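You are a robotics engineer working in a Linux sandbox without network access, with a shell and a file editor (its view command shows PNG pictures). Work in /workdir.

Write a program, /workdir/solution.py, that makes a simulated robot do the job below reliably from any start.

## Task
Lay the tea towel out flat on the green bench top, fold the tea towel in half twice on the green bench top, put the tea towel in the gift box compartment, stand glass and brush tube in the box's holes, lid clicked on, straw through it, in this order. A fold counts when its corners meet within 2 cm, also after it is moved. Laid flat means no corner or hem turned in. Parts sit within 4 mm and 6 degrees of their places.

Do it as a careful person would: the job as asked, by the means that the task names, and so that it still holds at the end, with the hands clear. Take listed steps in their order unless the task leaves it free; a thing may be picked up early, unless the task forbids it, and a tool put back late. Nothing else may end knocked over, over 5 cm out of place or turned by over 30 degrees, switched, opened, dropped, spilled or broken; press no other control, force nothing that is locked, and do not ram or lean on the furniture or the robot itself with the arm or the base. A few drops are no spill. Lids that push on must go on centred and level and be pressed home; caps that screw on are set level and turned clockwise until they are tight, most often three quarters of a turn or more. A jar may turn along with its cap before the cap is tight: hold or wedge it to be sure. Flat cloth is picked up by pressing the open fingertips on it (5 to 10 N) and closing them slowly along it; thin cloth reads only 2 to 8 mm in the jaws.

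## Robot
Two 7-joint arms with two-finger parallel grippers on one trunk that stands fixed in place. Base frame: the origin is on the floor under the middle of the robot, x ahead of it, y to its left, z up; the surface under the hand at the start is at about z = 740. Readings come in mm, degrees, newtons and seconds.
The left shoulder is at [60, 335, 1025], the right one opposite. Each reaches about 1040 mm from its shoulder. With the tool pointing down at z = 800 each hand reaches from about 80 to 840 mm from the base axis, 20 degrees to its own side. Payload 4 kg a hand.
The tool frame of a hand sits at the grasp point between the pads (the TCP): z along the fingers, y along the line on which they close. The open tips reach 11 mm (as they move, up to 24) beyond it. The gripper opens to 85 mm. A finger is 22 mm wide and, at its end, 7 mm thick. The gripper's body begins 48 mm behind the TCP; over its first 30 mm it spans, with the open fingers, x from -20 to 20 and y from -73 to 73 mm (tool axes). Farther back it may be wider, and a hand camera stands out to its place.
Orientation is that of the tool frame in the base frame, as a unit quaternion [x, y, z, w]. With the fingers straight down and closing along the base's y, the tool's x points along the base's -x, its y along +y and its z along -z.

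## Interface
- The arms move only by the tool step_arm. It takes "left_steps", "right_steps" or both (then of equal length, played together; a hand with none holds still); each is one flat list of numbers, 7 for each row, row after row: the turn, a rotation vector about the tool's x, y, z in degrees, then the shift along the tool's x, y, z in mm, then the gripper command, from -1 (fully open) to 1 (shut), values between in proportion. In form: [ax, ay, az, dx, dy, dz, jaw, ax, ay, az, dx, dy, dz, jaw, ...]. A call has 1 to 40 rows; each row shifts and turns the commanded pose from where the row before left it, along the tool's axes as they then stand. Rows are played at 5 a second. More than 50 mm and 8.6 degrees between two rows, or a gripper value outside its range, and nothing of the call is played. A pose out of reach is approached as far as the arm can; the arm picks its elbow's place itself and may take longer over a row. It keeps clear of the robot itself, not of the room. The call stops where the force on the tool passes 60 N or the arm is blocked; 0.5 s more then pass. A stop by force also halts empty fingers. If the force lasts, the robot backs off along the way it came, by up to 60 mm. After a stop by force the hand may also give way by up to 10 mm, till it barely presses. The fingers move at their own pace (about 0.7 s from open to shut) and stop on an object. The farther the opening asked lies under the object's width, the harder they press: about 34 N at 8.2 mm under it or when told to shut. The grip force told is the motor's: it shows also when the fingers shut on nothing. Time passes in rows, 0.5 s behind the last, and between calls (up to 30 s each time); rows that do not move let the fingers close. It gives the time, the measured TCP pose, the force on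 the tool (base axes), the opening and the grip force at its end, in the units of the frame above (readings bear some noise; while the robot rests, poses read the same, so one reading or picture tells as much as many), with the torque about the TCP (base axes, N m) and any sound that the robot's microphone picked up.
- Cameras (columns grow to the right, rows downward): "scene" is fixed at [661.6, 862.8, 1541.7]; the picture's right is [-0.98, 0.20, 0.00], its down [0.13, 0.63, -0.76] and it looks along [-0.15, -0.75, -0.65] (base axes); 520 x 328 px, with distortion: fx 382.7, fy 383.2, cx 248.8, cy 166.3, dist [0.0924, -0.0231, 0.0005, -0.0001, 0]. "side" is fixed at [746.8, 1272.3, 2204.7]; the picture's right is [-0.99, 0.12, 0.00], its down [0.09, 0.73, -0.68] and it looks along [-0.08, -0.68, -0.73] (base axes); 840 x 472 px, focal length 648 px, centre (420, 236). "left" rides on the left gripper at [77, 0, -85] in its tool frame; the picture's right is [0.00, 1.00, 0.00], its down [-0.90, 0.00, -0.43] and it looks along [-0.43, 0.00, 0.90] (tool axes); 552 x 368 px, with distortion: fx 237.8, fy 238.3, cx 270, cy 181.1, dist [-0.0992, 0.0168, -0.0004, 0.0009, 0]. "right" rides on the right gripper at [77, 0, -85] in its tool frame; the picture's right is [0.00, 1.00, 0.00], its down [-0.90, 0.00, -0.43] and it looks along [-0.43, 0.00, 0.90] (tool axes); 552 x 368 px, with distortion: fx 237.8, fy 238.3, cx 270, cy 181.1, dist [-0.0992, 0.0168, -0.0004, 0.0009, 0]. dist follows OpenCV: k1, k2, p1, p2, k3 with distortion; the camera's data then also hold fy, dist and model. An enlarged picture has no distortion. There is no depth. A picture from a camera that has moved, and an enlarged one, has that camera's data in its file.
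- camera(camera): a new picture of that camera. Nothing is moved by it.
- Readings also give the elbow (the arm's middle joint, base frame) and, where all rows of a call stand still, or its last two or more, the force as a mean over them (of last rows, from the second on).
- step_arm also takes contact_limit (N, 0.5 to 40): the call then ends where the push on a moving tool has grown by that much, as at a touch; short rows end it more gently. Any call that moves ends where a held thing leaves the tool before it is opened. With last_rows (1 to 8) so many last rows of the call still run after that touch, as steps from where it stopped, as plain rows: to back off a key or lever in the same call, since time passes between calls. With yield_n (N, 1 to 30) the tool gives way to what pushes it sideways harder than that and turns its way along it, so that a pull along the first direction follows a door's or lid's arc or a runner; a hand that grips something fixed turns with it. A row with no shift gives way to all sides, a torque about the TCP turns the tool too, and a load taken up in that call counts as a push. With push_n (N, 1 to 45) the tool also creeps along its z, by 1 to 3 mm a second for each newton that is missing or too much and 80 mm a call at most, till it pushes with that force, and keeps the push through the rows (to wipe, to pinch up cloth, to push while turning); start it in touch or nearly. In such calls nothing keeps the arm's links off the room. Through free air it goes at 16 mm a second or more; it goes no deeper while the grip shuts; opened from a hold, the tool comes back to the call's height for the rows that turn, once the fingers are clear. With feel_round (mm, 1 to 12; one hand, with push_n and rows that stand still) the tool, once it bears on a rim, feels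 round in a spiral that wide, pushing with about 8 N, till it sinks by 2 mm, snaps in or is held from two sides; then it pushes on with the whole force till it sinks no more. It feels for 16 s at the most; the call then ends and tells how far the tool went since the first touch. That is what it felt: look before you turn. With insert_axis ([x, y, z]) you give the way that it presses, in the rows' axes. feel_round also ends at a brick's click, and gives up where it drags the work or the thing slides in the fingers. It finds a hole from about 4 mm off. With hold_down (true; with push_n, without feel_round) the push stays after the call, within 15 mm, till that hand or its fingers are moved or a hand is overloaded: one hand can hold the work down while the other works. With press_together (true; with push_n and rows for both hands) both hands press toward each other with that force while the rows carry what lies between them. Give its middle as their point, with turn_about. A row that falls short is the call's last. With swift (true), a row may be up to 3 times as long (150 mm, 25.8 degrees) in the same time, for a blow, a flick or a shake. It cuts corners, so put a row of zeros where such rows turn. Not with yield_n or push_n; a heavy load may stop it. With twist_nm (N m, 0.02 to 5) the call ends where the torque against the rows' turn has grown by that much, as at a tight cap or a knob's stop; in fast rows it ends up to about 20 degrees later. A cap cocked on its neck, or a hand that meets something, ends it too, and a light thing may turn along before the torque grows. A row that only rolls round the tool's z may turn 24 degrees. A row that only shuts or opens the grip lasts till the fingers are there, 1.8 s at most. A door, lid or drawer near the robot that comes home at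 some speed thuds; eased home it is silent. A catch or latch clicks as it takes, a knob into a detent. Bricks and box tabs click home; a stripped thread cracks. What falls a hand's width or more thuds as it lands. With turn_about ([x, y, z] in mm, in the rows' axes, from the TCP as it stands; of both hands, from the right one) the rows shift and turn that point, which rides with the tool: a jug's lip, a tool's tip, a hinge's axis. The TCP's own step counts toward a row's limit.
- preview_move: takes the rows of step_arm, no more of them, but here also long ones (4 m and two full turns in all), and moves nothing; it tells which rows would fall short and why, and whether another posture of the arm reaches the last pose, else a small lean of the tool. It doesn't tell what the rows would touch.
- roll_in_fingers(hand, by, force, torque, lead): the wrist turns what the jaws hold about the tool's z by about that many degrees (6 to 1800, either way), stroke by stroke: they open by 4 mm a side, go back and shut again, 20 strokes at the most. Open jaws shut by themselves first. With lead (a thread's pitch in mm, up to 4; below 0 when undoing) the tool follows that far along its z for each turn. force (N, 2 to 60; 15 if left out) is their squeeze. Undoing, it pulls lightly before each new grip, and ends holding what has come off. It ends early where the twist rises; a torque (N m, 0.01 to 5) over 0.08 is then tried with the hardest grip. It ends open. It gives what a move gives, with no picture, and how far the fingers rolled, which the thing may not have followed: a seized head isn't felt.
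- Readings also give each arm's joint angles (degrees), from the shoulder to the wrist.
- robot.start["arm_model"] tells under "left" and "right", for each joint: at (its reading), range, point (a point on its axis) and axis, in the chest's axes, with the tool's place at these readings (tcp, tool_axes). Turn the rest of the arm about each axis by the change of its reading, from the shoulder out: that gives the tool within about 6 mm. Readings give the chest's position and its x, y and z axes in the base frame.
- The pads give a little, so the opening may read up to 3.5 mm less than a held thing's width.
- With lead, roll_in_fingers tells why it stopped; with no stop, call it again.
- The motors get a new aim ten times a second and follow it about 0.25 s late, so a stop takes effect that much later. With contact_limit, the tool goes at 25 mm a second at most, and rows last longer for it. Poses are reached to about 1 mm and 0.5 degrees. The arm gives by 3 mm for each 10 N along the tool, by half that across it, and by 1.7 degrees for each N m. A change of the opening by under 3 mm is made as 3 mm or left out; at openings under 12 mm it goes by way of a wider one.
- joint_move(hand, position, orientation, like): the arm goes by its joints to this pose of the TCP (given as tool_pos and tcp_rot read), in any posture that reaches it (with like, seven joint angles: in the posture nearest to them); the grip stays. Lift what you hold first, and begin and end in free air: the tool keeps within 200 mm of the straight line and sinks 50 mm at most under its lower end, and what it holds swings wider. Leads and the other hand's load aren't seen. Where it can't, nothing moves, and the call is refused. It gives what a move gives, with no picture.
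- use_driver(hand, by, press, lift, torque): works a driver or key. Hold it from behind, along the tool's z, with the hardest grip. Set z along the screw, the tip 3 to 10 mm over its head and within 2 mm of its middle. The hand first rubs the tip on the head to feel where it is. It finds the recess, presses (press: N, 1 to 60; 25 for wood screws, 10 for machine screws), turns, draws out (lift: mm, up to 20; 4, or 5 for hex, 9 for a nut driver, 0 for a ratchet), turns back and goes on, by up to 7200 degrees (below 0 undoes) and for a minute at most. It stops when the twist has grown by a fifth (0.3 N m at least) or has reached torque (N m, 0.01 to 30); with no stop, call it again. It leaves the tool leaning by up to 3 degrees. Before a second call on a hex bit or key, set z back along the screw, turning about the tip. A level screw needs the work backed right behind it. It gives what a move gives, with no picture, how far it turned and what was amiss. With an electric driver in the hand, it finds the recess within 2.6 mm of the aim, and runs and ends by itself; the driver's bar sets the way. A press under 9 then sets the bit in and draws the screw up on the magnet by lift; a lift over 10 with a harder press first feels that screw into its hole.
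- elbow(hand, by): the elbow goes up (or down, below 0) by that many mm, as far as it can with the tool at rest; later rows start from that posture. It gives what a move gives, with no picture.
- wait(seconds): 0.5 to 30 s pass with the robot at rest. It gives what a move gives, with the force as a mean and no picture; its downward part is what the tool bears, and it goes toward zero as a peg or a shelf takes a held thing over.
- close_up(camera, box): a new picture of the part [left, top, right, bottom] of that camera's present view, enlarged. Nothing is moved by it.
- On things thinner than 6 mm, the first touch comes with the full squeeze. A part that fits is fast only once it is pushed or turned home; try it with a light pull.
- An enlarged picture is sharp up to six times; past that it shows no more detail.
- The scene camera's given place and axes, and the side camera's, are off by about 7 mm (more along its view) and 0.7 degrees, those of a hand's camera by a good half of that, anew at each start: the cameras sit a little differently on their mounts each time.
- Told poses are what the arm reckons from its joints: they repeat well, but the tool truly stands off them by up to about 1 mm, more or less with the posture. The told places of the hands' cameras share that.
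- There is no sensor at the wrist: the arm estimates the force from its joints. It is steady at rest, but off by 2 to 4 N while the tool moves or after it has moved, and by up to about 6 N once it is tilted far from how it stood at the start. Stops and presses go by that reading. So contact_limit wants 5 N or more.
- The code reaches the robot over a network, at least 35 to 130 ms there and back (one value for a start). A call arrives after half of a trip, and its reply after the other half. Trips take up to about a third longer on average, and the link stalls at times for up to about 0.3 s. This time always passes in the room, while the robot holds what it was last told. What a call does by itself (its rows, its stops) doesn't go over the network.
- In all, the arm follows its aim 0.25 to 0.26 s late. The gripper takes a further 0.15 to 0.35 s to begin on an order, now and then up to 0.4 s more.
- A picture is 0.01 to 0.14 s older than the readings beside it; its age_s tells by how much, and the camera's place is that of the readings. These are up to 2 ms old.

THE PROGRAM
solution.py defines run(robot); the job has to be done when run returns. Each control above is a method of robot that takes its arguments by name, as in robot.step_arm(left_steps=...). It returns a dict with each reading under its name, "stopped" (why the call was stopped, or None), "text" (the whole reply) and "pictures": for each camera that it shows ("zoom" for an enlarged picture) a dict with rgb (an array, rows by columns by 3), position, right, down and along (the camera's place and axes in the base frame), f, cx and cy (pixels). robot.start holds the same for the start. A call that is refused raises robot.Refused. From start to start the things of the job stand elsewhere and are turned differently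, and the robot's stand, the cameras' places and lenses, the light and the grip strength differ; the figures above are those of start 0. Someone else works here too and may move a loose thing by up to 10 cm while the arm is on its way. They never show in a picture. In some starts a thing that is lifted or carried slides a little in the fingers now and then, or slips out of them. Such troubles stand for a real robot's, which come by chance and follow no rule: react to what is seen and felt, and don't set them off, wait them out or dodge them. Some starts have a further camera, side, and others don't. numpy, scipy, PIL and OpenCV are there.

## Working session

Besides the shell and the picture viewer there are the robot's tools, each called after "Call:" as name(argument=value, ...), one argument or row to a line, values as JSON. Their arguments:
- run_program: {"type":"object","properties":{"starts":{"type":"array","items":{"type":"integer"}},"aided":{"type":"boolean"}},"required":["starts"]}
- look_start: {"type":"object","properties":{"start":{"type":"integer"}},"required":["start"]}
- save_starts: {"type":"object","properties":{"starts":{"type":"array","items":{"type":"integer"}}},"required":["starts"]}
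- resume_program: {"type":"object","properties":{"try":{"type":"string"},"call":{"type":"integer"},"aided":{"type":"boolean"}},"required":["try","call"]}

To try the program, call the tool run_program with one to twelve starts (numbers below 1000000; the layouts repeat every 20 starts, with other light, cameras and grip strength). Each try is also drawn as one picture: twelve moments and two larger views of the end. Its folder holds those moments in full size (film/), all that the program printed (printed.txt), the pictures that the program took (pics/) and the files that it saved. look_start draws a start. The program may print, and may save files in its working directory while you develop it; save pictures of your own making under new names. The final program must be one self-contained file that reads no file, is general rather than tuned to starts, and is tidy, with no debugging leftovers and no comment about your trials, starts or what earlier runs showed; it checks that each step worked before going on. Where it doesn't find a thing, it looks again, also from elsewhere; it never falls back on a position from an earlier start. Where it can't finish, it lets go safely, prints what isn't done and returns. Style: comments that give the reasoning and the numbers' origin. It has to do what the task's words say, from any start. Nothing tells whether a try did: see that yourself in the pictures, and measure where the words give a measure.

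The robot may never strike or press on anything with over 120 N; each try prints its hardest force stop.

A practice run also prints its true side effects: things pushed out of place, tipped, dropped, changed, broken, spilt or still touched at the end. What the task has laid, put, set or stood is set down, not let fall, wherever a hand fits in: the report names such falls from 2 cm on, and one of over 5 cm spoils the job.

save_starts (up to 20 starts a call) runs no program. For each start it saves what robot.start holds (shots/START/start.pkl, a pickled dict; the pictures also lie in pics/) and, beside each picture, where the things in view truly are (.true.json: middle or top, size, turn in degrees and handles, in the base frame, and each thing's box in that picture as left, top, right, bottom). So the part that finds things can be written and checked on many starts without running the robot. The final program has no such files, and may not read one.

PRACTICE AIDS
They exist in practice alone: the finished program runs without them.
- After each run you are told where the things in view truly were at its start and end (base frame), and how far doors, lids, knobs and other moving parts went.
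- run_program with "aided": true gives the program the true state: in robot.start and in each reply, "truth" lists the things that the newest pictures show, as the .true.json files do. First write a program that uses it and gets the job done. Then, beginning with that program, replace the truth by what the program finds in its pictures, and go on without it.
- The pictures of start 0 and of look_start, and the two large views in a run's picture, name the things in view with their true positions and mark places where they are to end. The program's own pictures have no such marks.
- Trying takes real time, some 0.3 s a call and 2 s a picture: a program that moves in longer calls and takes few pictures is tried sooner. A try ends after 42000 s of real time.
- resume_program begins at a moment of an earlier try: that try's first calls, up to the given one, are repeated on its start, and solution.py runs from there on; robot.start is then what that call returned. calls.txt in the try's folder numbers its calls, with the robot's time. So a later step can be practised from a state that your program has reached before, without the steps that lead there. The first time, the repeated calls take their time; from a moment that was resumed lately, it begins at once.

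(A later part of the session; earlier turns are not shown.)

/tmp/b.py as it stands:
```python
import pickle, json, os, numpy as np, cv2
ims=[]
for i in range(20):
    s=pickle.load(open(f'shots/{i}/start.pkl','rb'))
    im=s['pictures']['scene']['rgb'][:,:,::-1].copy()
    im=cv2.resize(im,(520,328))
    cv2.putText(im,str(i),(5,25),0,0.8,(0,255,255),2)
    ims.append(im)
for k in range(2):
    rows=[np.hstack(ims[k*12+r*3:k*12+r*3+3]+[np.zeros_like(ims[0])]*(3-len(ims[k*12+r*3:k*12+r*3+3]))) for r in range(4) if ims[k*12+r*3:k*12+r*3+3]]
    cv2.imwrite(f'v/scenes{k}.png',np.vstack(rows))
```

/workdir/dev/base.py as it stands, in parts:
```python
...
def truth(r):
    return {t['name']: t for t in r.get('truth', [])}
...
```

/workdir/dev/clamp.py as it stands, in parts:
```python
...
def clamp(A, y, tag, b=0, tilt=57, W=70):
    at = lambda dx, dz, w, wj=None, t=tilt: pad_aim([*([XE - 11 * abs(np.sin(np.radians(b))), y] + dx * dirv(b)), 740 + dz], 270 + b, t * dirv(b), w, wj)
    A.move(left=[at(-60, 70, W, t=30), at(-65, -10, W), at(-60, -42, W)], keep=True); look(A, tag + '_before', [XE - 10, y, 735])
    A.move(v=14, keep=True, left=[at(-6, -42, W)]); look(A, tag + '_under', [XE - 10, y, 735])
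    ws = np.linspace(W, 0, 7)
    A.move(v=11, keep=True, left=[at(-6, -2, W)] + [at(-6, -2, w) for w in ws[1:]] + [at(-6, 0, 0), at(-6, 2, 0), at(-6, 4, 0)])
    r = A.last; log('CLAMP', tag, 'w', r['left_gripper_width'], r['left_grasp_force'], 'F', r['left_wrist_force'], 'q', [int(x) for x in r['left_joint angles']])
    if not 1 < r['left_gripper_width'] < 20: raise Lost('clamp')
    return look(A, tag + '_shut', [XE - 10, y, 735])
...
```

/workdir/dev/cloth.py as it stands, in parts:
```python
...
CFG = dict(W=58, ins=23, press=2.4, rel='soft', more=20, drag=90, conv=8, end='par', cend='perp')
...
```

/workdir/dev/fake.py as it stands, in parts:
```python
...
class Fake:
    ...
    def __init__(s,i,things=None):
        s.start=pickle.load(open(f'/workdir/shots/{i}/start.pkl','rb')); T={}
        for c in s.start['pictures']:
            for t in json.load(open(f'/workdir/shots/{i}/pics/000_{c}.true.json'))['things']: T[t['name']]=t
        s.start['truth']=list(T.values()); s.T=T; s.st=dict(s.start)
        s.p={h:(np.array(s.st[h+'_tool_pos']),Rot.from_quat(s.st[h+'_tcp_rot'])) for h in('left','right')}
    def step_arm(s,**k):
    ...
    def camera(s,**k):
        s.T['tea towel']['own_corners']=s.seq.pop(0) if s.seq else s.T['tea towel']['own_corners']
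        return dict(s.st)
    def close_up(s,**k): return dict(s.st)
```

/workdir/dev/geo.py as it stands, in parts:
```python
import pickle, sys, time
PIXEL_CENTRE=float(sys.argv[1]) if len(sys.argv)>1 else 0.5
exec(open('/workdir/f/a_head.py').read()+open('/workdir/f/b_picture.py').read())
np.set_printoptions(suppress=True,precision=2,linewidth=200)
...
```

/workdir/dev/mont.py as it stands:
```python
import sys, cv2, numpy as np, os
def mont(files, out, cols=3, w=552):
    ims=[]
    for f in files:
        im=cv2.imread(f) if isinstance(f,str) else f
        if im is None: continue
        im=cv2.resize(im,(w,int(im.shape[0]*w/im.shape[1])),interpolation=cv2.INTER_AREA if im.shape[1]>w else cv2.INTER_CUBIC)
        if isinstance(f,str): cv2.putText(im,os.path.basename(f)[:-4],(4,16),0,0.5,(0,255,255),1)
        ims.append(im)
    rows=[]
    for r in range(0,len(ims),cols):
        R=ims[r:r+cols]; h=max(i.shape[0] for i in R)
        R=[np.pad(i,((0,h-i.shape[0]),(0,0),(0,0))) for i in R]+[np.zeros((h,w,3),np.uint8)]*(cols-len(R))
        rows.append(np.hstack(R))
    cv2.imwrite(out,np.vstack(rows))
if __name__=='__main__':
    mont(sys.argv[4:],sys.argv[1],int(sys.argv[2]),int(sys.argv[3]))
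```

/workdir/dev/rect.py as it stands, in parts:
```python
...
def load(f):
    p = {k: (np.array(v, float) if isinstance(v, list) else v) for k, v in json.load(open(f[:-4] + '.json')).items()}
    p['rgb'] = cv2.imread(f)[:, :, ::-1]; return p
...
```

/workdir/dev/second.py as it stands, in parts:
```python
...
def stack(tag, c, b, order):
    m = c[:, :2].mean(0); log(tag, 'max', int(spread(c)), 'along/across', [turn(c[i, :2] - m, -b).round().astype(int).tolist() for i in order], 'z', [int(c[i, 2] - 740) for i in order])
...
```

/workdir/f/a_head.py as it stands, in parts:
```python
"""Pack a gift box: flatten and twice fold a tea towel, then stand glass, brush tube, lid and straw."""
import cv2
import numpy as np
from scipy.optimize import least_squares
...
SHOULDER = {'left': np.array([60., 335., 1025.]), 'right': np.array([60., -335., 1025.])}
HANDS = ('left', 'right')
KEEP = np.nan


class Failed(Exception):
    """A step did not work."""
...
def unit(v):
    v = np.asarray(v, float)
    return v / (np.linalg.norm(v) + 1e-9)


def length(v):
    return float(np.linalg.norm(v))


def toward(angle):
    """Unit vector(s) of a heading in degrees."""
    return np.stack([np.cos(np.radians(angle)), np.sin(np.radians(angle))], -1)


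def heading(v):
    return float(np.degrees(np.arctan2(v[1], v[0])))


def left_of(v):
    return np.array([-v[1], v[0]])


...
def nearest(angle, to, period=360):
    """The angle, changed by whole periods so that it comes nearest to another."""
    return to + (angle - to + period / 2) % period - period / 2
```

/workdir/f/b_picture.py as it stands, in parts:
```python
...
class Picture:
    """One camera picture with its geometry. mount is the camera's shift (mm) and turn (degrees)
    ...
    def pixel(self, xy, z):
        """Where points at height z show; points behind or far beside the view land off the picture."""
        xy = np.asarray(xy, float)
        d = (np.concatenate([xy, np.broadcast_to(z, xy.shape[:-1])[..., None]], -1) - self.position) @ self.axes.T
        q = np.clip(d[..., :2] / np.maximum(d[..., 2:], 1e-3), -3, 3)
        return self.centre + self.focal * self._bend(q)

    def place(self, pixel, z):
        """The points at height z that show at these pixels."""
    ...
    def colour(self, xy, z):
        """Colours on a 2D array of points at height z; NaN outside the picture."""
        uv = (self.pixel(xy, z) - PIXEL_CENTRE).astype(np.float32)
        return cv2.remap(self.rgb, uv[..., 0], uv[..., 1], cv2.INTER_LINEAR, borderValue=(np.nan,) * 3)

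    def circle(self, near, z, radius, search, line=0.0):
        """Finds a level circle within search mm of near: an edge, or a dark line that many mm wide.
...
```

```bash
cd /workdir; python3 - <<'E'
s=open('f/a_head.py').read()
s=s.replace('import cv2\n','import re\nfrom collections import namedtuple\n\nimport cv2\n')
s=s.replace('KEEP = np.nan\n','KEEP = np.nan  # in an aim: leave this value as it is\n')
s+='''import time, pickle, traceback  #DBG
T0 = time.time(); CFG = {}; NSHOT = [0]  #DBG
def log(*a):  #DBG
    open('log.txt', 'a').write(' '.join(str(np.round(x, 1).tolist()) if isinstance(x, (np.ndarray, float)) else str(x) for x in a) + '\\n')  #DBG
'''
open('f/a_head.py','w').write(s)
s=open('f/b_picture.py').read()
s=s.replace('PIXEL_CENTRE','0.5')
open('f/b_picture.py','w').write(s)
E
for pc in 0 0.5; do sed "s/self.pixel(xy, z) - 0.5/self.pixel(xy, z) - $pc/" f/b_picture.py > /tmp/b.py; sed "s#/workdir/f/b_picture.py#/tmp/b.py#" dev/geo.py > /tmp/geo.py; python3 /tmp/geo.py | grep mount; done
cat > f/c_arms.py <<'E'
# ---------------------------------------------------------------- arms
# An aim is [x, y, z, yaw, lean x, lean y, opening]: the TCP, the hand's turn about the vertical
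# (its camera then lies toward yaw + 180), the way and angle by which the fingers point off the
# vertical, and the opening. Yaws do not wrap: the left wrist turns through about 60..330 degrees,
# the right one through -330..-60.

CAMERA = np.array([77., 0., -85.])  # in the tool frame
CAMERA_TILT = 25.5  # a hand leaned by this much toward its camera's side looks straight down
WRIST_BACK = 309.5  # from the TCP to the wrist's centre, by the arm model
WRIST_REACH = 710.0  # shoulder to wrist: 735 with the elbow straight, less a reserve


def orientation(yaw, lean_x=0., lean_y=0.):
    return (Rotation.from_rotvec([lean_y, -lean_x, 0], degrees=True)
            * Rotation.from_euler('z', yaw, degrees=True) * Rotation.from_quat([0, 1, 0, 0]))


def finger_axis(lean):
    return orientation(0, *lean).apply([0, 0, 1])


def tip_length(opening):
    """How far the fingertips reach beyond the TCP: 24 shut and 11 open, as they swing on 57 mm links."""
    return 24 - 57.15 + np.sqrt(57.15 ** 2 - (opening / 2 - 5.5) ** 2)


def lean_to_reach(hand, point, lean=(0., 0.), way=None, reach=WRIST_REACH):
    """The lean, increased along way (away from the shoulder if None) until the point is in reach."""
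    way = unit(np.asarray(point[:2]) - SHOULDER[hand][:2] if way is None else way)
    leans = [np.asarray(lean) + more * way for more in range(60)]
    needs = [length(point - WRIST_BACK * finger_axis(l) - SHOULDER[hand]) for l in leans]
    return leans[int(np.argmin(np.maximum(needs, reach)))]


def view_aim(xy, z, yaw, tilt=CAMERA_TILT, opening=85.):
    """The aim that puts the hand's camera at xy, z."""
    lean = -tilt * toward(yaw)
    return np.array([*(np.array([*xy, z]) - orientation(yaw, *lean).apply(CAMERA)), yaw, *lean, opening])


class Arms:
    """Plays paths of aims as rows of step_arm."""

    def __init__(self, robot):
        self.robot, self.state, self.sounds = robot, robot.start, []
        self.aim = {hand: np.array([0, 0, 0, 0, 0, 0, self.opening(hand)], float) for hand in HANDS}
        for hand in HANDS:
            self._aim_as_measured(hand)

    def position(self, hand):
        return np.array(self.state[hand + '_tool_pos'], float)

    def rotation(self, hand):
        return Rotation.from_quat(self.state[hand + '_tcp_rot'])

    def opening(self, hand):
        return self.state[hand + '_gripper_width']

    def force(self, hand):
        return np.array(self.state[hand + '_wrist_force'], float)

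    def tip(self, hand):
        return self.position(hand) + self.rotation(hand).apply([0, 0, tip_length(self.aim[hand][6])])

    def shifted(self, hand, dx=0., dy=0., dz=0., opening=KEEP):
        return np.array([*(self.aim[hand][:3] + [dx, dy, dz]), *self.aim[hand][3:6], opening])

    def _aim_as_measured(self, hand):
        down = self.rotation(hand).apply([0, 0, 1])
        lean = unit(down[:2]) * np.degrees(np.arccos(min(1, -down[2])))
        yaw = 180 - (orientation(180, *lean).inv() * self.rotation(hand)).as_rotvec(degrees=True)[2]
        self.aim[hand] = np.array([*self.position(hand), nearest(yaw, self.aim[hand][3]), *lean, self.aim[hand][6]])

    def _rows(self, paths, speed):
        """Cuts the paths into rows of at most speed mm and 8 degrees; the hands reach their aims together."""
        rows = {hand: [self.aim[hand]] for hand in paths}
        for k in range(max(map(len, paths.values()))):
            steps = {hand: np.nan_to_num(path[min(k, len(path) - 1)] - rows[hand][-1]) for hand, path in paths.items()}
            pace = speed[k] if np.ndim(speed) else speed
            count = int(np.ceil(max(max(1, length(s[:3]) / pace, length(s[3:6]) / 8) for s in steps.values()) - 1e-6))
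            for hand, step in steps.items():
                start = rows[hand][-1]
                rows[hand] += [start + step * (i + 1) / count for i in range(count)]
        return {hand: aims[1:] for hand, aims in rows.items()}

    def _play(self, rows, **options):
        for hand, aims in rows.items():
            steps = []
            for aim in aims:
                into_tool = orientation(*self.aim[hand][3:6]).inv()
                steps += [*(into_tool * orientation(*aim[3:6])).as_rotvec(degrees=True),
                          *into_tool.apply(aim[:3] - self.aim[hand][:3]), np.clip(1 - aim[6] / 42.5, -1, 1)]
                self.aim[hand] = aim.copy()
            options[hand + '_steps'] = [float(s) for s in steps]
        self.state = self.robot.step_arm(**options)
        if self.state['stopped']: log('  STOP', self.state['stopped'][:150])  #DBG
        extra = [l for l in self.state['text'].split('\n') if not l.startswith(('left_', 'right_', 'time_s', 'chest', 'truth'))]  #DBG
        if extra and not self.state['stopped']: log('  TEXT', ' | '.join(extra)[:300])  #DBG
        return self.state['stopped']

    def move(self, speed=45, rest=0, keep=False, may_stop=False, left=None, right=None, **options):
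        """Moves through the aims of one hand or both and rests for so many rows. With keep, the next move
        goes on from the commanded pose, which keeps up a press; else from the measured one, which
        takes up the arm's error. Gives the reason of a stop; without may_stop, a stop is a failure."""
        paths = {hand: np.atleast_2d(np.array(path, float))
                 for hand, path in zip(HANDS, (left, right)) if path is not None}
        rows = {hand: aims + aims[-1:] * rest for hand, aims in self._rows(paths, speed).items()}
        stop = None
        while not stop and any(rows.values()):
            part = {hand: aims[:40] for hand, aims in rows.items()}
            stop, done = self._play(part, **options), 40
            if stop:
                row = re.search(r'row (\d+)', stop)
                done = int(row.group(1)) if row else 1
                for hand, aims in part.items():
                    self.aim[hand][[3, 6]] = aims[min(max(done, 1), len(aims)) - 1][[3, 6]]
                    self._aim_as_measured(hand)
            elif 'push_n' not in options and any(length(self.position(h) - self.aim[h][:3]) > 14 for h in part):
                stop = 'the arm does not reach its aim'
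                log('  SHORT', [(h, self.position(h), self.aim[h].round(), self.state[h + '_joint angles']) for h in part])  #DBG
            rows = {hand: aims[done:] for hand, aims in rows.items()}
            if stop and 'left the tool' in stop:
                # Also told when cloth merely shifts in the jaws: go on, the callers check their grips.
                stop = None
                if any(rows.values()):
                    rows = self._rows({hand: np.array(aims) for hand, aims in rows.items()}, 49)
        if stop or not keep:
            for hand in paths:
                self._aim_as_measured(hand)
        if stop and not may_stop:
            raise Failed(stop)
        return stop


E
cat > f/d_eyes.py <<'E'
# ---------------------------------------------------------------- finding things
# Pictures are balanced so that the bench has this colour; the classes are then told by the ratios
# red/green and blue/green: bench 0.75 and 0.91, insert 1.2 and 0.74, lid 1.42 and 0.68, tray 0.68 and 1.55.

BENCH_COLOUR = np.array([78., 104., 95.])


def ratios(rgb):
    green = np.maximum(rgb[..., 1], 1)
    return rgb[..., 0] / green, rgb[..., 2] / green, green


def is_green(rgb):
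    r, b, g = ratios(rgb)
    return (r < 0.86) & (b < 1.15) & (g > 25)


def is_white(rgb):
    r, b, g = ratios(rgb)
    return (abs(r - 1) < 0.12) & (abs(b - 1) < 0.13) & (g > 115)


def is_brown(rgb):
    r, b, g = ratios(rgb)
    return (r > 1.08) & (r < 1.33) & (b < 0.85) & (g > 55)


def is_orange(rgb):
    r, b, g = ratios(rgb)
    return (r > 1.28) & (b < 0.82) & (g > 35)


def is_blue(rgb):
    r, b, g = ratios(rgb)
    return (b > 1.25) & (r < 0.85) & (g > 25)


def is_dark(rgb):
    return np.nan_to_num(rgb.max(-1), nan=255) < 55


def is_dark_line(rgb):
    grey = np.nan_to_num(rgb.mean(-1), nan=80)
    return np.tanh(cv2.morphologyEx(grey, cv2.MORPH_BLACKHAT, np.ones((9, 9))) / 25)


def square(centre, half, step):
    """A 2D array of points round centre; rows run along -x and columns along -y, as seen from above."""
    span = np.arange(half, -half - 0.01, -step)
    return np.stack(np.meshgrid(span, span, indexing='ij'), -1) + centre


def blobs(mask, grid):
    """The points of each connected patch, the largest first."""
    count, labels, stats, _ = cv2.connectedComponentsWithStats(mask.astype(np.uint8))
    return [grid[labels == i] for i in 1 + np.argsort(-stats[1:, cv2.CC_STAT_AREA])[:8]]


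def rectangle(points):
    """Centre, long axis, length and width of the smallest rectangle round the points."""
    centre, (a, b), angle = cv2.minAreaRect(points.astype(np.float32))
    return np.array(centre), toward(angle if a >= b else angle + 90), max(a, b), min(a, b)


# A round feature: its height and radius (as triangulated from the hand cameras), the width of its
# line if it shows as one, its colour class, and the radii between which that class holds and fails.
Round = namedtuple('Round', 'name z radius line colour holds fails')
BIG_HOLE = Round("the glass's hole", 770, 29.5, 0, is_brown, (31, 34), (0, 18))
SMALL_HOLE = Round("the tube's hole", 770, 11.5, 0, is_brown, (13, 20), (0, 10))
GLASS = Round('the glass', 857, 25.3, 1.8, is_dark_line, (24.6, 26), (20, 23))
TUBE = Round('the brush tube', 857, 10.5, 0, is_white, (0, 9), (13, 18))
LID = Round('the lid', 762, 27.5, 0, is_orange, (8, 25), (30, 35))
STRAW = Round('the straw', 900, 3.15, 0, is_dark, (0, 2.4), (3.4, 6))

Sight = namedtuple('Sight', 'xy z pixels')


def find_round(picture, thing, near, search, z=None, share=0.6):
    """Looks for a round feature within search mm of near, first by its colours and then by its edge.
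    Gives its centre at the expected height, and the height that its apparent size tells; or None."""
    z = thing.z if z is None else z
    step = float(np.clip(thing.radius / 8, 0.4, 0.6 if thing.line else 1.5))
    outer = max(thing.holds[1], thing.fails[1])
    grid = square(near, search + outer, step)
    radii = np.linalg.norm(square(0, step * np.ceil(outer / step), step), axis=-1)
    holds, fails = [(radii >= low) & (radii <= high) for low, high in (thing.holds, thing.fails)]
    match = cv2.filter2D(thing.colour(picture.colour(grid, z)).astype(np.float32), -1,
                         holds / holds.sum() - fails / fails.sum(), borderType=cv2.BORDER_CONSTANT)
    match[np.linalg.norm(grid - near, axis=-1) > search] = 0
    for _ in range(3):
        guess = grid.reshape(-1, 2)[match.argmax()]
        if match.max() < 0.15:
            break
        centre, seen, radius, points = picture.circle(guess, z, thing.radius, min(5, thing.radius * 0.6), thing.line)
        if CFG.get('verbose'): log('    round', thing.name, 'match', round(float(match.max()), 2), guess, centre, 'seen', round(seen, 2), 'r', round(radius, 2))  #DBG
        if seen >= share and abs(radius - thing.radius) < 0.6 + 0.03 * thing.radius:
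            above = picture.position[2]
            return Sight(centre, above - (above - z) * thing.radius / radius, picture.pixel(points, z))
        match[np.linalg.norm(grid - guess, axis=-1) < 6] = 0
    return None


class Eyes:
    """The hand cameras, with their mounts and colour balance as learnt."""

    def __init__(self, arms):
        self.arms = arms
        self.mount = {hand: np.zeros(6) for hand in HANDS}
        self.gain = {hand: np.ones(3) for hand in HANDS}
        self.told = {hand: arms.robot.start['pictures'][hand] for hand in HANDS} if 'left' in arms.robot.start.get('pictures', {}) else {}  #DBG
        self.truth = {}  #DBG

    def _picture(self, hand, reply):
        data = next(iter(reply['pictures'].values()))
        rgb = data['rgb'][::3, ::3].astype(float)
        bench = rgb[is_green(rgb * self.gain[hand]) & (rgb[..., 1] > 45)]
        if len(bench) > rgb[..., 0].size / 10:
            self.gain[hand] = BENCH_COLOUR / np.median(bench, axis=0)
        NSHOT[0] += 1; self.truth.update({t['name']: t for t in reply.get('truth', [])}); self.fresh = {t['name']: t for t in reply.get('truth', [])}  #DBG
        tag = CFG.pop('tag', ''); cv2.imwrite(f's{NSHOT[0]:02d}_{tag}.png', data['rgb'][..., ::-1])  #DBG
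        pickle.dump(dict(data={k: v for k, v in data.items() if k != 'rgb'}, mount=self.mount[hand], gain=self.gain[hand], truth=self.fresh, hand=hand, aim=self.arms.aim, t=self.arms.state['time_s']), open(f's{NSHOT[0]:02d}_{tag}.pkl', 'wb'))  #DBG
        return Picture(data, self.mount[hand], self.gain[hand])

    def wide(self, hand='left'):
        return self._picture(hand, self.arms.robot.camera(camera=hand))

    def close(self, xy, z, half, hand='left'):
        """An enlarged picture that shows about half mm all round a point."""
        rotation = self.arms.rotation(hand)
        c, s = toward(CAMERA_TILT)
        axes = rotation.apply([[0, 1, 0], [-c, 0, -s], [-s, 0, c]])
        x, y, depth = axes @ (np.array([*xy, z]) - self.arms.position(hand) - rotation.apply(CAMERA))
        scale = 238 / max(depth, 30)  # the focal length in pixels, near enough to frame the picture
        size = int(np.clip(half * scale, 46, 183))
        u, v = int(np.clip(276 + x * scale, size, 551 - size)), int(np.clip(184 + y * scale, size, 367 - size))
        return self._picture(hand, self.arms.robot.close_up(camera=hand, box=[u - size, v - size, u + size, v + size]))

    def calibrate(self, hand, tray):
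        """A camera sits up to 8 mm off its told place. Three views of the parts in the tray, from
        different sides and heights, agree only with the true mount."""
        things, sights = (LID, TUBE, GLASS), []
        for yaw, height in ((90, 1090), (170, 1120), (250, 1075)):
            self.arms.move(**{hand: view_aim(tray + [20, 0], height, yaw if hand == 'left' else -yaw, tilt=14)})
            CFG['tag'] = 'calib'  #DBG
            picture = self.close(tray, 810, 175, hand)
            bare = {key: value for key, value in picture.data.items() if key != 'rgb'}
            sights += [(k, bare, sight) for k, thing in enumerate(things)
                       if (sight := find_round(picture, thing, tray, 160))]
        if len(sights) < 5:
            return False

        def misses(p):
            # The priors are the stated spreads (4 mm, 0.4 degrees) against 0.5 mm for an edge point.
            out = [p[:3] / 8, p[3:6] / 0.8]
            for k, bare, sight in sights:
                points = Picture(bare, p[:6]).place(sight.pixels, things[k].z)
                out.append((np.linalg.norm(points - p[6 + 2 * k:8 + 2 * k], axis=1) - things[k].radius) / 2)
            return np.concatenate(out)

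        first = {k: sight.xy for k, _, sight in sights}
        fit = least_squares(misses, np.r_[np.zeros(6), np.ravel([first.get(k, tray) for k in range(3)])],
                            loss='soft_l1', f_scale=0.3)
        log('calib', hand, fit.x[:6].round(2).tolist(), len(sights), 'rms', round(2 * np.sqrt(np.mean(fit.fun[6:] ** 2)), 2), [(fit.x[6 + 2 * k:8 + 2 * k] - self.truth[n]['centre'][:2]).round(1).tolist() for k, n in enumerate(('dark gift lid', 'green brush tube', 'gift glass')) if n in self.truth])  #DBG
        if 2 * np.sqrt(np.mean(fit.fun[6:] ** 2)) > 0.7:
            return False
        self.mount[hand] = fit.x[:6]
        return True


E
cat > dev/tfind.py <<'E'
import pickle,sys
exec(''.join(open(f'/workdir/f/{n}.py').read() for n in ('a_head','b_picture','c_arms','d_eyes')))
log=print
def gain_of(d):
    rgb=d['rgb'][::3,::3].astype(float); b=rgb[is_green(rgb)&(rgb[...,1]>45)]
    return BENCH_COLOUR/np.median(b,0) if len(b)>rgb[...,0].size/10 else np.ones(3)
for s in (1,2,4,8,9,10,15,19):
    S=pickle.load(open(f'runs/019_start{s}/survey.pkl','rb')); T={t['name']:t for t in S[2]['truth']}
    B=T['gift box']; b=np.array(B['centre'][:2]); u=toward(B['yaw']); n=left_of(u); xy=lambda k: np.array(T[k]['centre'][:2])
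    F=[(BIG_HOLE,b-109*u-95*n),(SMALL_HOLE,b-109*u-15.5*n),(LID,xy('dark gift lid')),(GLASS,xy('gift glass')),(TUBE,xy('green brush tube')),(STRAW,xy('short steel straw'))]
    out=[]; t0=time.time()
    for i,e in enumerate(S):
        if i<2 or 'dist' in e['pic']: continue
        P=Picture(e['pic'],gain=gain_of(e['pic']))
        for th,c in F:
            uv=P.pixel(c+th.radius*toward(np.arange(0,360,45)),th.z)
            if not ((uv>0).all() and (uv<P.rgb.shape[1::-1]).all()): continue
            r=find_round(P,th,c+[10,10],40 if th in(STRAW,SMALL_HOLE) else 140)
            if r is None or length(r.xy-c)>12: out.append((i,th.name,None if r is None else (r.xy-c).round().tolist()))
    print(s,out,round(time.time()-t0,1))
E
python3 dev/tfind.py
```

```text
1 right mount [ 0.25 -1.53 -1.94 -0.23  0.26  0.17] rms 0.25120929237393375 24 1.7
2 right mount [ 1.05 -2.1  -8.24 -0.25 -0.12 -0.37] rms 0.2641184944550955 21 2.0
4 right mount [-1.55 -2.01 -2.16  0.03  0.12  0.16] rms 0.2319976210106009 25 1.9
8 right mount [-2.33  3.28  6.88 -0.21  0.   -0.6 ] rms 0.1974822176890005 22 1.8
9 right mount [ 1.56  4.42  3.   -0.21 -0.59 -0.03] rms 0.25908506834988637 22 2.1
10 right mount [ 2.85  3.33  4.07  0.21  0.09 -0.26] rms 0.23137011759253379 21 2.0
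15 right mount [-1.72 -3.03  5.44 -0.01 -0.02 -0.28] rms 0.22588216120513555 19 2.7
19 right mount [-2.14 -0.07  2.72  0.31 -0.14  0.02] rms 0.23542586633583112 22 2.0
1 right mount [ 0.06 -1.9  -0.8  -0.29  0.3   0.17] rms 0.25578444903822606 24 2.9
2 right mount [ 0.85 -2.3  -7.12 -0.34 -0.08 -0.38] rms 0.2828579825012991 22 2.6
4 right mount [-1.53 -2.27 -1.05 -0.05  0.2   0.14] rms 0.21444596602562033 25 2.1
8 right mount [-2.42  2.87  8.13 -0.27  0.06 -0.61] rms 0.19134813850051294 22 2.3
9 right mount [ 1.61  4.14  4.25 -0.29 -0.51 -0.03] rms 0.24050256525195904 21 2.2
10 right mount [ 2.8   3.08  4.62  0.16  0.16 -0.23] rms 0.22980275873149808 21 2.1
15 right mount [-1.69 -3.25  6.58 -0.1   0.06 -0.27] rms 0.2012252106697056 19 2.1
19 right mount [-2.15 -0.49  4.04  0.25 -0.07  0.03] rms 0.24558314924658356 22 2.3
1 [] 0.5
2 [] 0.4
4 [(6, 'the glass', None), (8, 'the glass', None), (21, 'the glass', None)] 0.8
8 [] 0.5
9 [] 0.5
10 [] 0.4
15 [] 0.4
19 [] 0.5
```

```bash
cd /workdir; python3 dev/mont.py v/m.png 3 552 v/s/4_06_boxz.png v/s/4_21_boxz.png v/s/4_10_trayz.png v/s/4_14_glass.png v/s/15_14_glass.png v/s/19_12_trayz.png 2>&1
```

```text
(no output)
```

View /workdir/v/m.png

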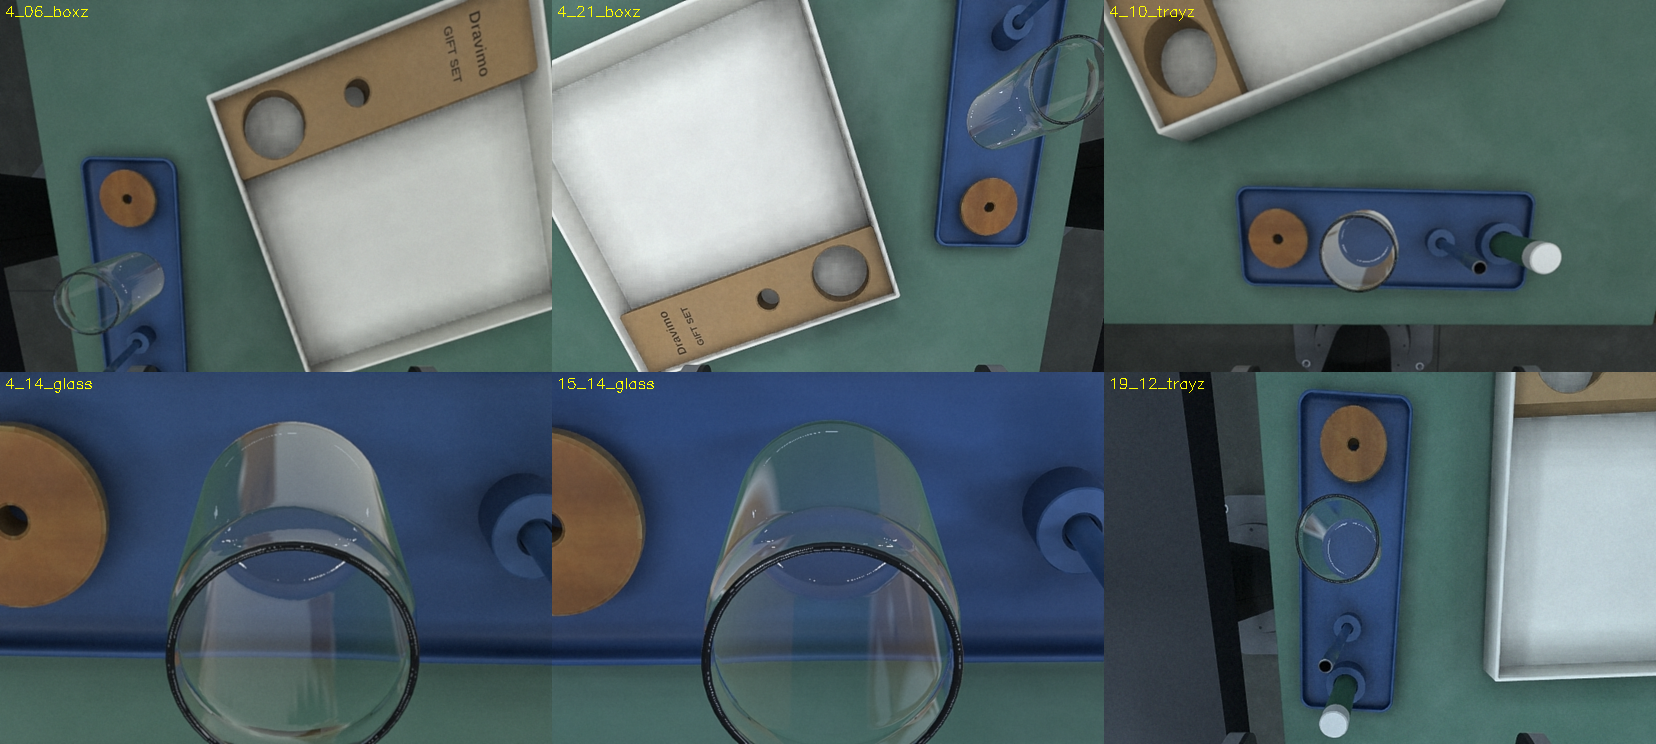

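```bash
cd /workdir; cat > f/e_scene.py <<'E'
# ---------------------------------------------------------------- box and tray

# big and small are the holes; axis points from the insert into the compartment.
Box = namedtuple('Box', 'big small axis insert compartment corners')
Tray = namedtuple('Tray', 'centre axis corners')
PARKED = [400, -430, 1080, -150, 0, 0, 85]  # the right hand, out of the left one's way and view
LOOKOUTS = ((520, 80), (480, -100), (600, 200))


def corners_of(centre, axis, long, wide):
    return np.array([centre + a * long / 2 * axis + b * wide / 2 * left_of(axis) for a in (-1, 1) for b in (-1, 1)])


def box_in(eyes, picture):
    """The box, told by its brown insert (280 x 70) and the two holes in it, 80 mm apart; or None."""
    grid = square(np.array([560., 50.]), 480, 2)
    for points in blobs(is_brown(picture.colour(grid, BIG_HOLE.z)), grid):
        middle, along, long, wide = rectangle(points)
        if not (200 < long < 320 and 45 < wide < 110):
            continue
        CFG['tag'] = 'insert'  #DBG
        closer = eyes.close(middle, BIG_HOLE.z, 165)
        big = find_round(closer, BIG_HOLE, middle, 130)
        small = big and find_round(closer, SMALL_HOLE, big.xy + 80 * np.sign((middle - big.xy) @ along) * along, 20)
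        if small:
            along = unit(small.xy - big.xy)
            insert = small.xy + 15.5 * along
            sides = [picture.colour(square(insert + 100 * sign * left_of(along), 30, 3), BENCH + 10) for sign in (1, -1)]
            axis = left_of(along) * (1 if is_white(sides[0]).mean() > is_white(sides[1]).mean() else -1)
            # The box is 300 x 290; its middle lies 109 mm and the compartment's 145 mm from the holes' line.
            return Box(big.xy, small.xy, axis, insert, insert + 145 * axis, corners_of(insert + 109 * axis, axis, 300, 290))
    return None


def tray_in(picture):
    """The blue tray (280 x 95), its axis pointing to the robot's right; or None."""
    grid = square(np.array([500., 0.]), 400, 2)
    blue = cv2.morphologyEx(is_blue(picture.colour(grid, BENCH + 10)).astype(np.uint8), cv2.MORPH_CLOSE, np.ones((9, 9)))
    for points in blobs(blue, grid):
        centre, axis, long, wide = rectangle(points)
        if 240 < long < 330 and 75 < wide < 130:
            return Tray(centre, -axis * np.sign(axis[1]), corners_of(centre, axis, 280, 95))
    return None


def survey(arms, eyes):
    """Finds box and tray from high above, from further places if need be."""
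    box = tray = None
    for place in LOOKOUTS:
        arms.move(left=view_aim(place, 1280, 165), right=PARKED)
        CFG['tag'] = 'survey'  #DBG
        picture = eyes.wide()
        box, tray = box or box_in(eyes, picture), tray or tray_in(picture)
        if box and tray:
            log('survey box', box.compartment, heading(box.axis), 'tray', tray.centre, heading(tray.axis), 'true', [(eyes.truth[n].get('top') or eyes.truth[n]['centre'])[:2] + [eyes.truth[n]['yaw']] for n in ('gift box compartment', 'narrow parts tray') if n in eyes.truth])  #DBG
            return box, tray
    raise Failed('the %s was not found' % ('tray' if box else 'gift box'))


E
cat > f/h_rigid.py <<'E'
# ---------------------------------------------------------------- glass, tube, lid and straw
# The left hand takes every part leaned by CAMERA_TILT. That adds 130 mm to its reach, and its camera
# looks straight down on the part in the jaws and on the place ahead. The parts are round, so the
# hand may turn about the vertical on the way.

# top: the feature on its top; tall and wide: its size; the jaws come with the opening gap and take
# it depth below its top, ahead mm beyond the TCP; its foot enters its place at the height enters
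# and comes to rest at rests.
Part = namedtuple('Part', 'top tall wide gap depth ahead enters rests')
FLOOR = BENCH + 4  # of the box
RIM = FLOOR + 112  # of the glass, once it stands in the box
LID_ON = LID._replace(z=RIM + 7)
GLASS_PART = Part(GLASS, 112, 56, 80, 30, 0, BIG_HOLE.z, FLOOR)  # taken under its shoulder
TUBE_PART = Part(TUBE, 112, 21, 42, 16, 0, SMALL_HOLE.z, FLOOR)
LID_PART = Part(LID, 17, 55, 68, 3.5, 15.5, RIM, RIM - 10)  # by the pads' ends, which so stay off the glass
STRAW_PART = Part(STRAW, 155, 8, 30, 7, 0, LID_ON.z, FLOOR + 5)  # little of it stands out of the lid
CARRY_HEIGHT = 912  # of a carried part's foot: over the straw in the tray


def leaned(point, way, opening=KEEP, tilt=CAMERA_TILT):
    return np.array([*point, 180 + heading(way), *(tilt * way), opening])


def from_shoulder(xy):
    return unit(xy - SHOULDER['left'][:2])


def look_down(arms, eyes, thing, near, way, search=45):
    """Looks at a feature from close by; if it is not there, searches as far round as it may have been moved."""
    for height, reach in ((max(thing.z + 165, 1000), search), (1130, 150), (1200, 200)):
        arms.move(left=view_aim(near - 12 * way, height, 180 + heading(way), opening=KEEP))
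        CFG['tag'] = 'down'  #DBG
        sight = find_round(eyes.close(near, thing.z, reach + thing.radius), thing, near, reach)
        if sight and reach == search:
            return sight
        if sight:
            return look_down(arms, eyes, thing, sight.xy, way, search) if search == 45 and length(sight.xy - near) > 5 else sight
    raise Failed(thing.name + ' was not found')


def pick(arms, eyes, part, near, way):
    """Takes a part with the fingers pointing along way, and lifts it straight out."""
    for _ in range(3):
        near = look_down(arms, eyes, part.top, near, way).xy
        tcp = np.array([*near, part.top.z - part.depth]) - part.ahead * finger_axis(CAMERA_TILT * way)
        over = tcp + [0, 0, part.depth + 32]
        arms.move(left=[arms.shifted('left', opening=part.gap), leaned(over, way)], speed=30)
        CFG['tag'] = 'over'  #DBG
        sight = find_round(eyes.close(near, part.top.z, 20 + part.top.radius), part.top, near, 12, share=0.45)
        log('pick', part.top.name, near, sight and (sight.xy - near, round(sight.z, 1)), [t['centre'][:2] for n, t in eyes.fresh.items() if n.split()[-1] == part.top.name.split()[-1]])  #DBG
        if not sight:
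            continue
        tcp[:2] += sight.xy - near
        if not arms.move(left=leaned(tcp, way), speed=8, contact_limit=10, may_stop=True):
            arms.move(left=arms.shifted('left', opening=0), rest=2)
            log('  grip', arms.opening('left'), arms.state['left_grasp_force'], arms.force('left'), arms.state['left_joint angles'])  #DBG
            if abs(arms.opening('left') - part.wide + 1.5) < 4:
                arms.move(left=[arms.shifted('left', dz=30), arms.shifted('left', dz=CARRY_HEIGHT - part.top.z + part.tall)],
                          speed=[12, 35])
                return
        arms.move(left=[arms.shifted('left', opening=part.gap), leaned(over, way)], speed=20)
    raise Failed(part.top.name + ' could not be gripped')


def in_hand(arms, eyes, part):
    """Where the middle of the held part's foot is, from the TCP. It may have slid in the jaws."""
    if arms.opening('left') < part.wide - 6:
        raise Failed(part.top.name + ' slipped out of the fingers')
    tcp = arms.position('left')
    top = tcp + part.ahead * finger_axis(arms.aim['left'][4:6]) + [0, 0, part.depth]
    CFG['tag'] = 'hand'  #DBG
    picture = eyes.close(top[:2], top[2], 22 + part.top.radius)
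    for slid in (0, 5, 10, 16):
        sight = find_round(picture, part.top, top[:2], 12, top[2] - slid, share=0.4)
        if sight:
            z = top[2] - slid if part is STRAW_PART else sight.z  # the straw's bore is too small to tell its distance
            xy = picture.place(picture.pixel(sight.xy, top[2] - slid), z)
            log('  in hand', np.array([*xy, sight.z]) - top, 'w', arms.opening('left'), [(np.array(t['centre']) - top + [0, 0, part.tall / 2], t['tilt']) for n, t in eyes.fresh.items() if n.split()[-1] == part.top.name.split()[-1]])  #DBG
            top = np.array([*xy, z])
            break
    else: log('  in hand: not seen')  #DBG
    return top - [0, 0, part.tall] - tcp


def set_in(arms, eyes, part, place, near):
    """Carries the held part to its place (a Round) and lowers it in until it rests; gives the place."""
    way = from_shoulder(near)
    height = arms.aim['left'][2] - (25 if part is STRAW_PART else 0)
    for search in (25, 150):
        arms.move(left=leaned([*(near - (42 + place.radius) * way), height], way), speed=35)
        CFG['tag'] = 'place'  #DBG
        sight = find_round(eyes.close(near, place.z, search + place.radius), place, near, search, share=0.5)
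        if sight:
            break
    else:
        raise Failed(place.name + ' was not found')
    log('set', part.top.name, sight.xy, 'moved', sight.xy - near, 'z', sight.z, arms.state['left_joint angles'])  #DBG
    foot = in_hand(arms, eyes, part)
    at = lambda z: leaned(np.array([*sight.xy, z]) - foot, way)
    arms.move(left=[at(height + foot[2]), at(part.enters + 14)], speed=30)
    foot = in_hand(arms, eyes, part)
    arms.move(left=at(part.enters + 4), speed=10)
    stop = arms.move(left=at(part.rests - 3), speed=5, contact_limit=8, may_stop=True)
    reached = arms.position('left')[2] + foot[2]
    log('  lowered', reached, 'rests', part.rests, arms.force('left'), arms.position('left')[:2] + foot[:2] - sight.xy)  #DBG
    if reached > part.enters - 3:
        down = arms.rotation('left').inv().apply([0, 0, -1]).tolist()
        arms.move(left=arms.shifted('left'), rest=2, push_n=10, feel_round=5, insert_axis=down, may_stop=True)
        log('  felt', arms.position('left') + foot - [*sight.xy, 0], arms.force('left'))  #DBG
        arms.move(left=arms.shifted('left', dz=part.rests - 3 - arms.position('left')[2] - foot[2]), speed=5, contact_limit=8, may_stop=True)
        log('  lowered', arms.position('left') + foot - [*sight.xy, 0], arms.force('left'))  #DBG
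    arms.move(left=[arms.shifted('left', opening=part.gap), arms.shifted('left', dz=part.depth + 45)], speed=15)
    return sight.xy


def press_lid(arms, eyes, xy):
    """Presses the lid home with both fingertips, one on each side of its bore."""
    way = from_shoulder(xy)
    lean = lean_to_reach('left', np.array([*xy, LID_ON.z + 50]))
    # The tips' lowest edges go on the lid's diameter, so that it is pressed level.
    sine = np.sin(np.radians(length(lean)))
    edge = tip_length(26) * finger_axis(lean) - (10 * np.array([*way, sine]) if sine > 0.02 else 0)
    at = lambda z: [*(np.array([*xy, z]) - edge), 180 + heading(way), *lean, 26]
    arms.move(left=[at(LID_ON.z + 45), at(LID_ON.z + 14)], speed=25)
    for limit in (8, 20, 20):
        arms.move(left=at(LID_ON.z - 18), speed=3, contact_limit=limit, may_stop=True)
        log('  press', arms.position('left')[2] + edge[2], arms.force('left'), arms.state['text'][-200:].split('\n')[-1])  #DBG
    arms.move(left=at(LID_ON.z + 50), speed=20)


def stand_parts(arms, eyes):
    box, tray = survey(arms, eyes)
    spot = lambda along: tray.centre + along * tray.axis
    pick(arms, eyes, GLASS_PART, spot(-18), tray.axis)
    glass = set_in(arms, eyes, GLASS_PART, BIG_HOLE, box.big)
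    s = look_down(arms, eyes, GLASS._replace(z=RIM), glass, from_shoulder(glass)); log('CHECK glass', s.xy - glass, s.z); glass = s.xy  #DBG
    arms.move(left=arms.shifted('left', dz=60))
    pick(arms, eyes, TUBE_PART, spot(108), tray.axis)
    tube = set_in(arms, eyes, TUBE_PART, SMALL_HOLE, box.small)
    s = look_down(arms, eyes, TUBE._replace(z=RIM), tube, from_shoulder(tube)); log('CHECK tube', s.xy - tube, s.z)  #DBG
    arms.move(left=arms.shifted('left', dz=60))
    pick(arms, eyes, LID_PART, spot(-100), tray.axis)
    glass = set_in(arms, eyes, LID_PART, GLASS._replace(z=RIM), glass)
    s = look_down(arms, eyes, LID_ON, glass, from_shoulder(glass)); log('CHECK lid loose', s.xy - glass, s.z)  #DBG
    press_lid(arms, eyes, glass)
    s = look_down(arms, eyes, LID_ON, glass, from_shoulder(glass)); log('CHECK lid', s.xy - glass, s.z)  #DBG
    arms.move(left=arms.shifted('left', dz=60))
    pick(arms, eyes, STRAW_PART, spot(52), tray.axis)
    set_in(arms, eyes, STRAW_PART, LID_ON, glass)
    s = look_down(arms, eyes, STRAW._replace(z=904), glass, from_shoulder(glass)); log('CHECK straw', s.xy - glass, s.z)  #DBG
    arms.move(left=arms.shifted('left', dz=60))


E
cat > f/t_rigid.py <<'E'
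def run(robot):
    try:
        arms = Arms(robot); eyes = Eyes(arms)
        box, tray = survey(arms, eyes)
        eyes.calibrate('left', tray.centre)
        stand_parts(arms, eyes)
        log('DONE', arms.state['time_s'], 'real', round(time.time() - T0))
    except Exception: log('LOST', traceback.format_exc())
E
cat > f/build.sh <<'E'
#!/bin/bash
# usage: build.sh tail [python lines]
cd /workdir/f; (cat [a-s]_*.py $1.py; echo "$2") > ../solution.py; python3 -m py_compile ../solution.py
E
chmod +x f/build.sh
python3 - <<'E'
s=open('/workdir/f/c_arms.py').read()
s=s.replace("""        self.aim = {hand: np.array([0, 0, 0, 0, 0, 0, self.opening(hand)], float) for hand in HANDS}
        for hand in HANDS:
            self._aim_as_measured(hand)
""","""        self.aim = {}
        for hand in HANDS:
            # The last joint's angle tells on which turn of the yaw the wrist stands.
            roll = self.state[hand + '_joint angles'][6]
            self.aim[hand] = np.array([0, 0, 0, 170 - roll if hand == 'left' else -170 - roll + 340 * 0, 0, 0, self.opening(hand)], float)
            self._aim_as_measured(hand)
""")
open('/workdir/f/c_arms.py','w').write(s)
import pickle,numpy as np
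for i in range(20):
    S=pickle.load(open(f'/workdir/shots/{i}/start.pkl','rb')); print(i,S['left_tool_pos'],S['left_tcp_rot'],S['left_joint angles'][6],S['right_tool_pos'],S['right_tcp_rot'],S['right_joint angles'][6],list(S['pictures']))
E
grep -h -A2 "right.*q \[" /workdir/runs/00[3-6]*/log.txt | grep right | head -5
```

```text
0 [509.9, 189.5, 1049.9] [0.0, 1.0, 0.0, 0.001] 149.3 [492.7, -230.1, 1007.3] [0.0, 1.0, 0.0, 0.001] 140.2 ['scene', 'right', 'left', 'side']
1 [442.7, 123.8, 1045.3] [0.0, 1.0, 0.0, 0.0] 139.0 [447.5, -309.1, 1083.9] [0.0, 1.0, 0.0, 0.0] 143.9 ['scene', 'right', 'left', 'side']
2 [508.1, 193.4, 1035.5] [-0.001, 1.0, 0.0, 0.001] 149.1 [501.7, -209.9, 993.1] [-0.001, 1.0, 0.001, 0.001] 143.8 ['scene', 'right', 'left', 'side']
3 [505.3, 199.4, 1022.1] [0.0, 1.0, 0.0, 0.0] 143.2 [501.3, -209.4, 1005.6] [-0.001, 1.0, 0.001, 0.0] 140.8 ['scene', 'right', 'left', 'side']
4 [438.6, 138.0, 1047.7] [0.0, 1.0, 0.0, 0.0] 138.4 [540.9, -317.4, 987.9] [0.0, 1.0, 0.0, 0.001] 149.4 ['scene', 'right', 'left', 'side']
5 [431.6, 159.3, 1094.4] [-0.001, 1.0, 0.0, 0.0] 146.0 [477.6, -260.3, 1076.5] [0.0, 1.0, 0.0, 0.001] 142.2 ['scene', 'right', 'left', 'side']
6 [443.1, 122.7, 1063.3] [0.0, 1.0, 0.0, 0.0] 141.6 [506.8, -196.4, 1045.2] [0.0, 1.0, 0.0, 0.0] 144.8 ['scene', 'right', 'left', 'side']
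7 [515.9, 171.2, 1013.1] [0.0, 1.0, 0.0, 0.0] 144.1 [512.3, -335.4, 1002.3] [0.001, 1.0, 0.0, -0.001] 148.5 ['scene', 'right', 'left', 'side']
8 [528.6, 125.2, 998.9] [0.0, 1.0, 0.0, 0.0] 143.4 [486.5, -242.5, 984.9] [0.0, 1.0, 0.0, 0.0] 139.4 ['scene', 'right', 'left', 'side']
9 [453.1, 79.5, 1070.1] [0.0, 1.0, -0.001, 0.0] 141.0 [471.0, -272.4, 1061.3] [0.0, 1.0, 0.0, 0.001] 140.0 ['scene', 'right', 'left', 'side']
10 [514.0, 176.6, 984.7] [0.0, 1.0, 0.0, 0.0] 143.2 [510.5, -330.5, 984.9] [0.0, 1.0, 0.0, -0.001] 149.0 ['scene', 'right', 'left', 'side']
11 [436.5, 144.5, 1092.9] [0.0, 1.0, 0.0, 0.0] 146.0 [483.6, -247.6, 1024.1] [-0.001, 1.0, 0.001, 0.0] 140.0 ['scene', 'right', 'left', 'side']
12 [511.3, 184.0, 1010.4] [0.0, 1.0, 0.0, 0.0] 148.5 [491.3, -303.0, 1017.2] [0.0, 1.0, 0.0, 0.0] 150.6 ['scene', 'right', 'left', 'side']
13 [488.6, 238.5, 1041.2] [0.0, 1.0, 0.0, 0.0] 157.6 [521.0, -265.2, 1004.4] [0.001, 1.0, 0.0, 0.0] 148.7 ['scene', 'right', 'left', 'side']
14 [528.0, 129.4, 996.9] [-0.001, 1.0, 0.0, 0.0] 141.1 [448.7, -307.0, 1046.3] [0.0, 1.0, 0.0, 0.0] 137.7 ['scene', 'right', 'left', 'side']
15 [521.3, 153.0, 1018.1] [0.0, 1.0, 0.0, 0.0] 143.5 [470.6, -271.5, 1078.7] [-0.002, 1.0, 0.0, 0.001] 142.8 ['scene', 'right', 'left', 'side']
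16 [513.1, 178.7, 1033.9] [0.0, 1.0, 0.0, 0.002] 144.9 [494.0, -227.8, 1037.9] [0.001, 1.0, 0.0, 0.001] 139.7 ['scene', 'right', 'left', 'side']
17 [520.9, 155.2, 984.2] [-0.001, 1.0, 0.0, 0.0] 140.3 [449.4, -305.7, 1053.1] [-0.002, 1.0, 0.0, 0.001] 138.8 ['scene', 'right', 'left', 'side']
18 [447.7, 104.5, 1069.2] [0.0, 1.0, 0.0, 0.0] 142.6 [463.0, -285.7, 1015.9] [0.0, 1.0, -0.001, 0.001] 133.9 ['scene', 'right', 'left', 'side']
19 [500.7, 211.3, 1013.2] [-0.001, 1.0, 0.0, 0.001] 143.8 [499.1, -215.5, 1026.7] [0.0, 1.0, 0.0, 0.001] 142.5 ['scene', 'right', 'left', 'side']
      right [427.2, 319.4, 833.8] F [0.3, -0.7, 0.2] w 40.8 0.2 q [50, 69, -32, 32, 26, 72, 23]
      right [428.3, 319.1, 764.8] F [0.4, 0.2, 2.9] w 40.8 0.3 q [49, 73, -31, 37, 26, 64, 22]
      right [429.1, 319.5, 766.7] F [0.1, -0.1, 3.5] w 0.0 23.3 q [49, 73, -31, 37, 26, 64, 22]
      right [610.2, 244.2, 1031.2] F [-0.6, -0.5, -1.3] w 0.0 23.0 q [37, 53, -32, 36, 31, 64, 33]
      right [310.3, 245.8, 780.3] F [1.5, -0.8, -0.5] w 0.0 23.1 q [54, 61, -28, 61, 28, 63, 6]
```

```bash
cd /workdir; python3 - <<'E'
s=open('/workdir/f/c_arms.py').read()
a=s.index("            # The last joint's angle"); b=s.index("            self._aim_as_measured(hand)\n\n    def position")
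s=s[:a]+"""            # The last joint's angle, counted from the forearm's heading, tells on which turn the yaw is.
            roll = (180 - self.state[hand + '_joint angles'][6]) * (1 if hand == 'left' else -1)
            yaw = heading(self.position(hand) - self.state[hand + '_elbow']) + roll
            self.aim[hand] = np.array([0, 0, 0, yaw, 0, 0, self.opening(hand)], float)
"""+s[b:]
s=s.replace("self.robot, self.state, self.sounds = robot, robot.start, []","self.robot, self.state = robot, robot.start")
open('/workdir/f/c_arms.py','w').write(s)
s=open('/workdir/f/d_eyes.py').read()
s=''.join(l for l in s.splitlines(True) if 'self.told' not in l)
open('/workdir/f/d_eyes.py','w').write(s)
E
f/build.sh t_rigid; python3 -c "
import solution as s, numpy as np
for y,l in ((10,(0,0)),(200,(20,-10)),(-100,(5,30))):
    R=s.orientation(y,*l); print(180-(s.orientation(180,*l).inv()*R).as_rotvec(degrees=True)[2])
print(s.tip_length(0),s.tip_length(11),s.tip_length(85))"
```

```text
10.0
200.0
260.0
23.734729936952327 24.0 10.405969740094186
```

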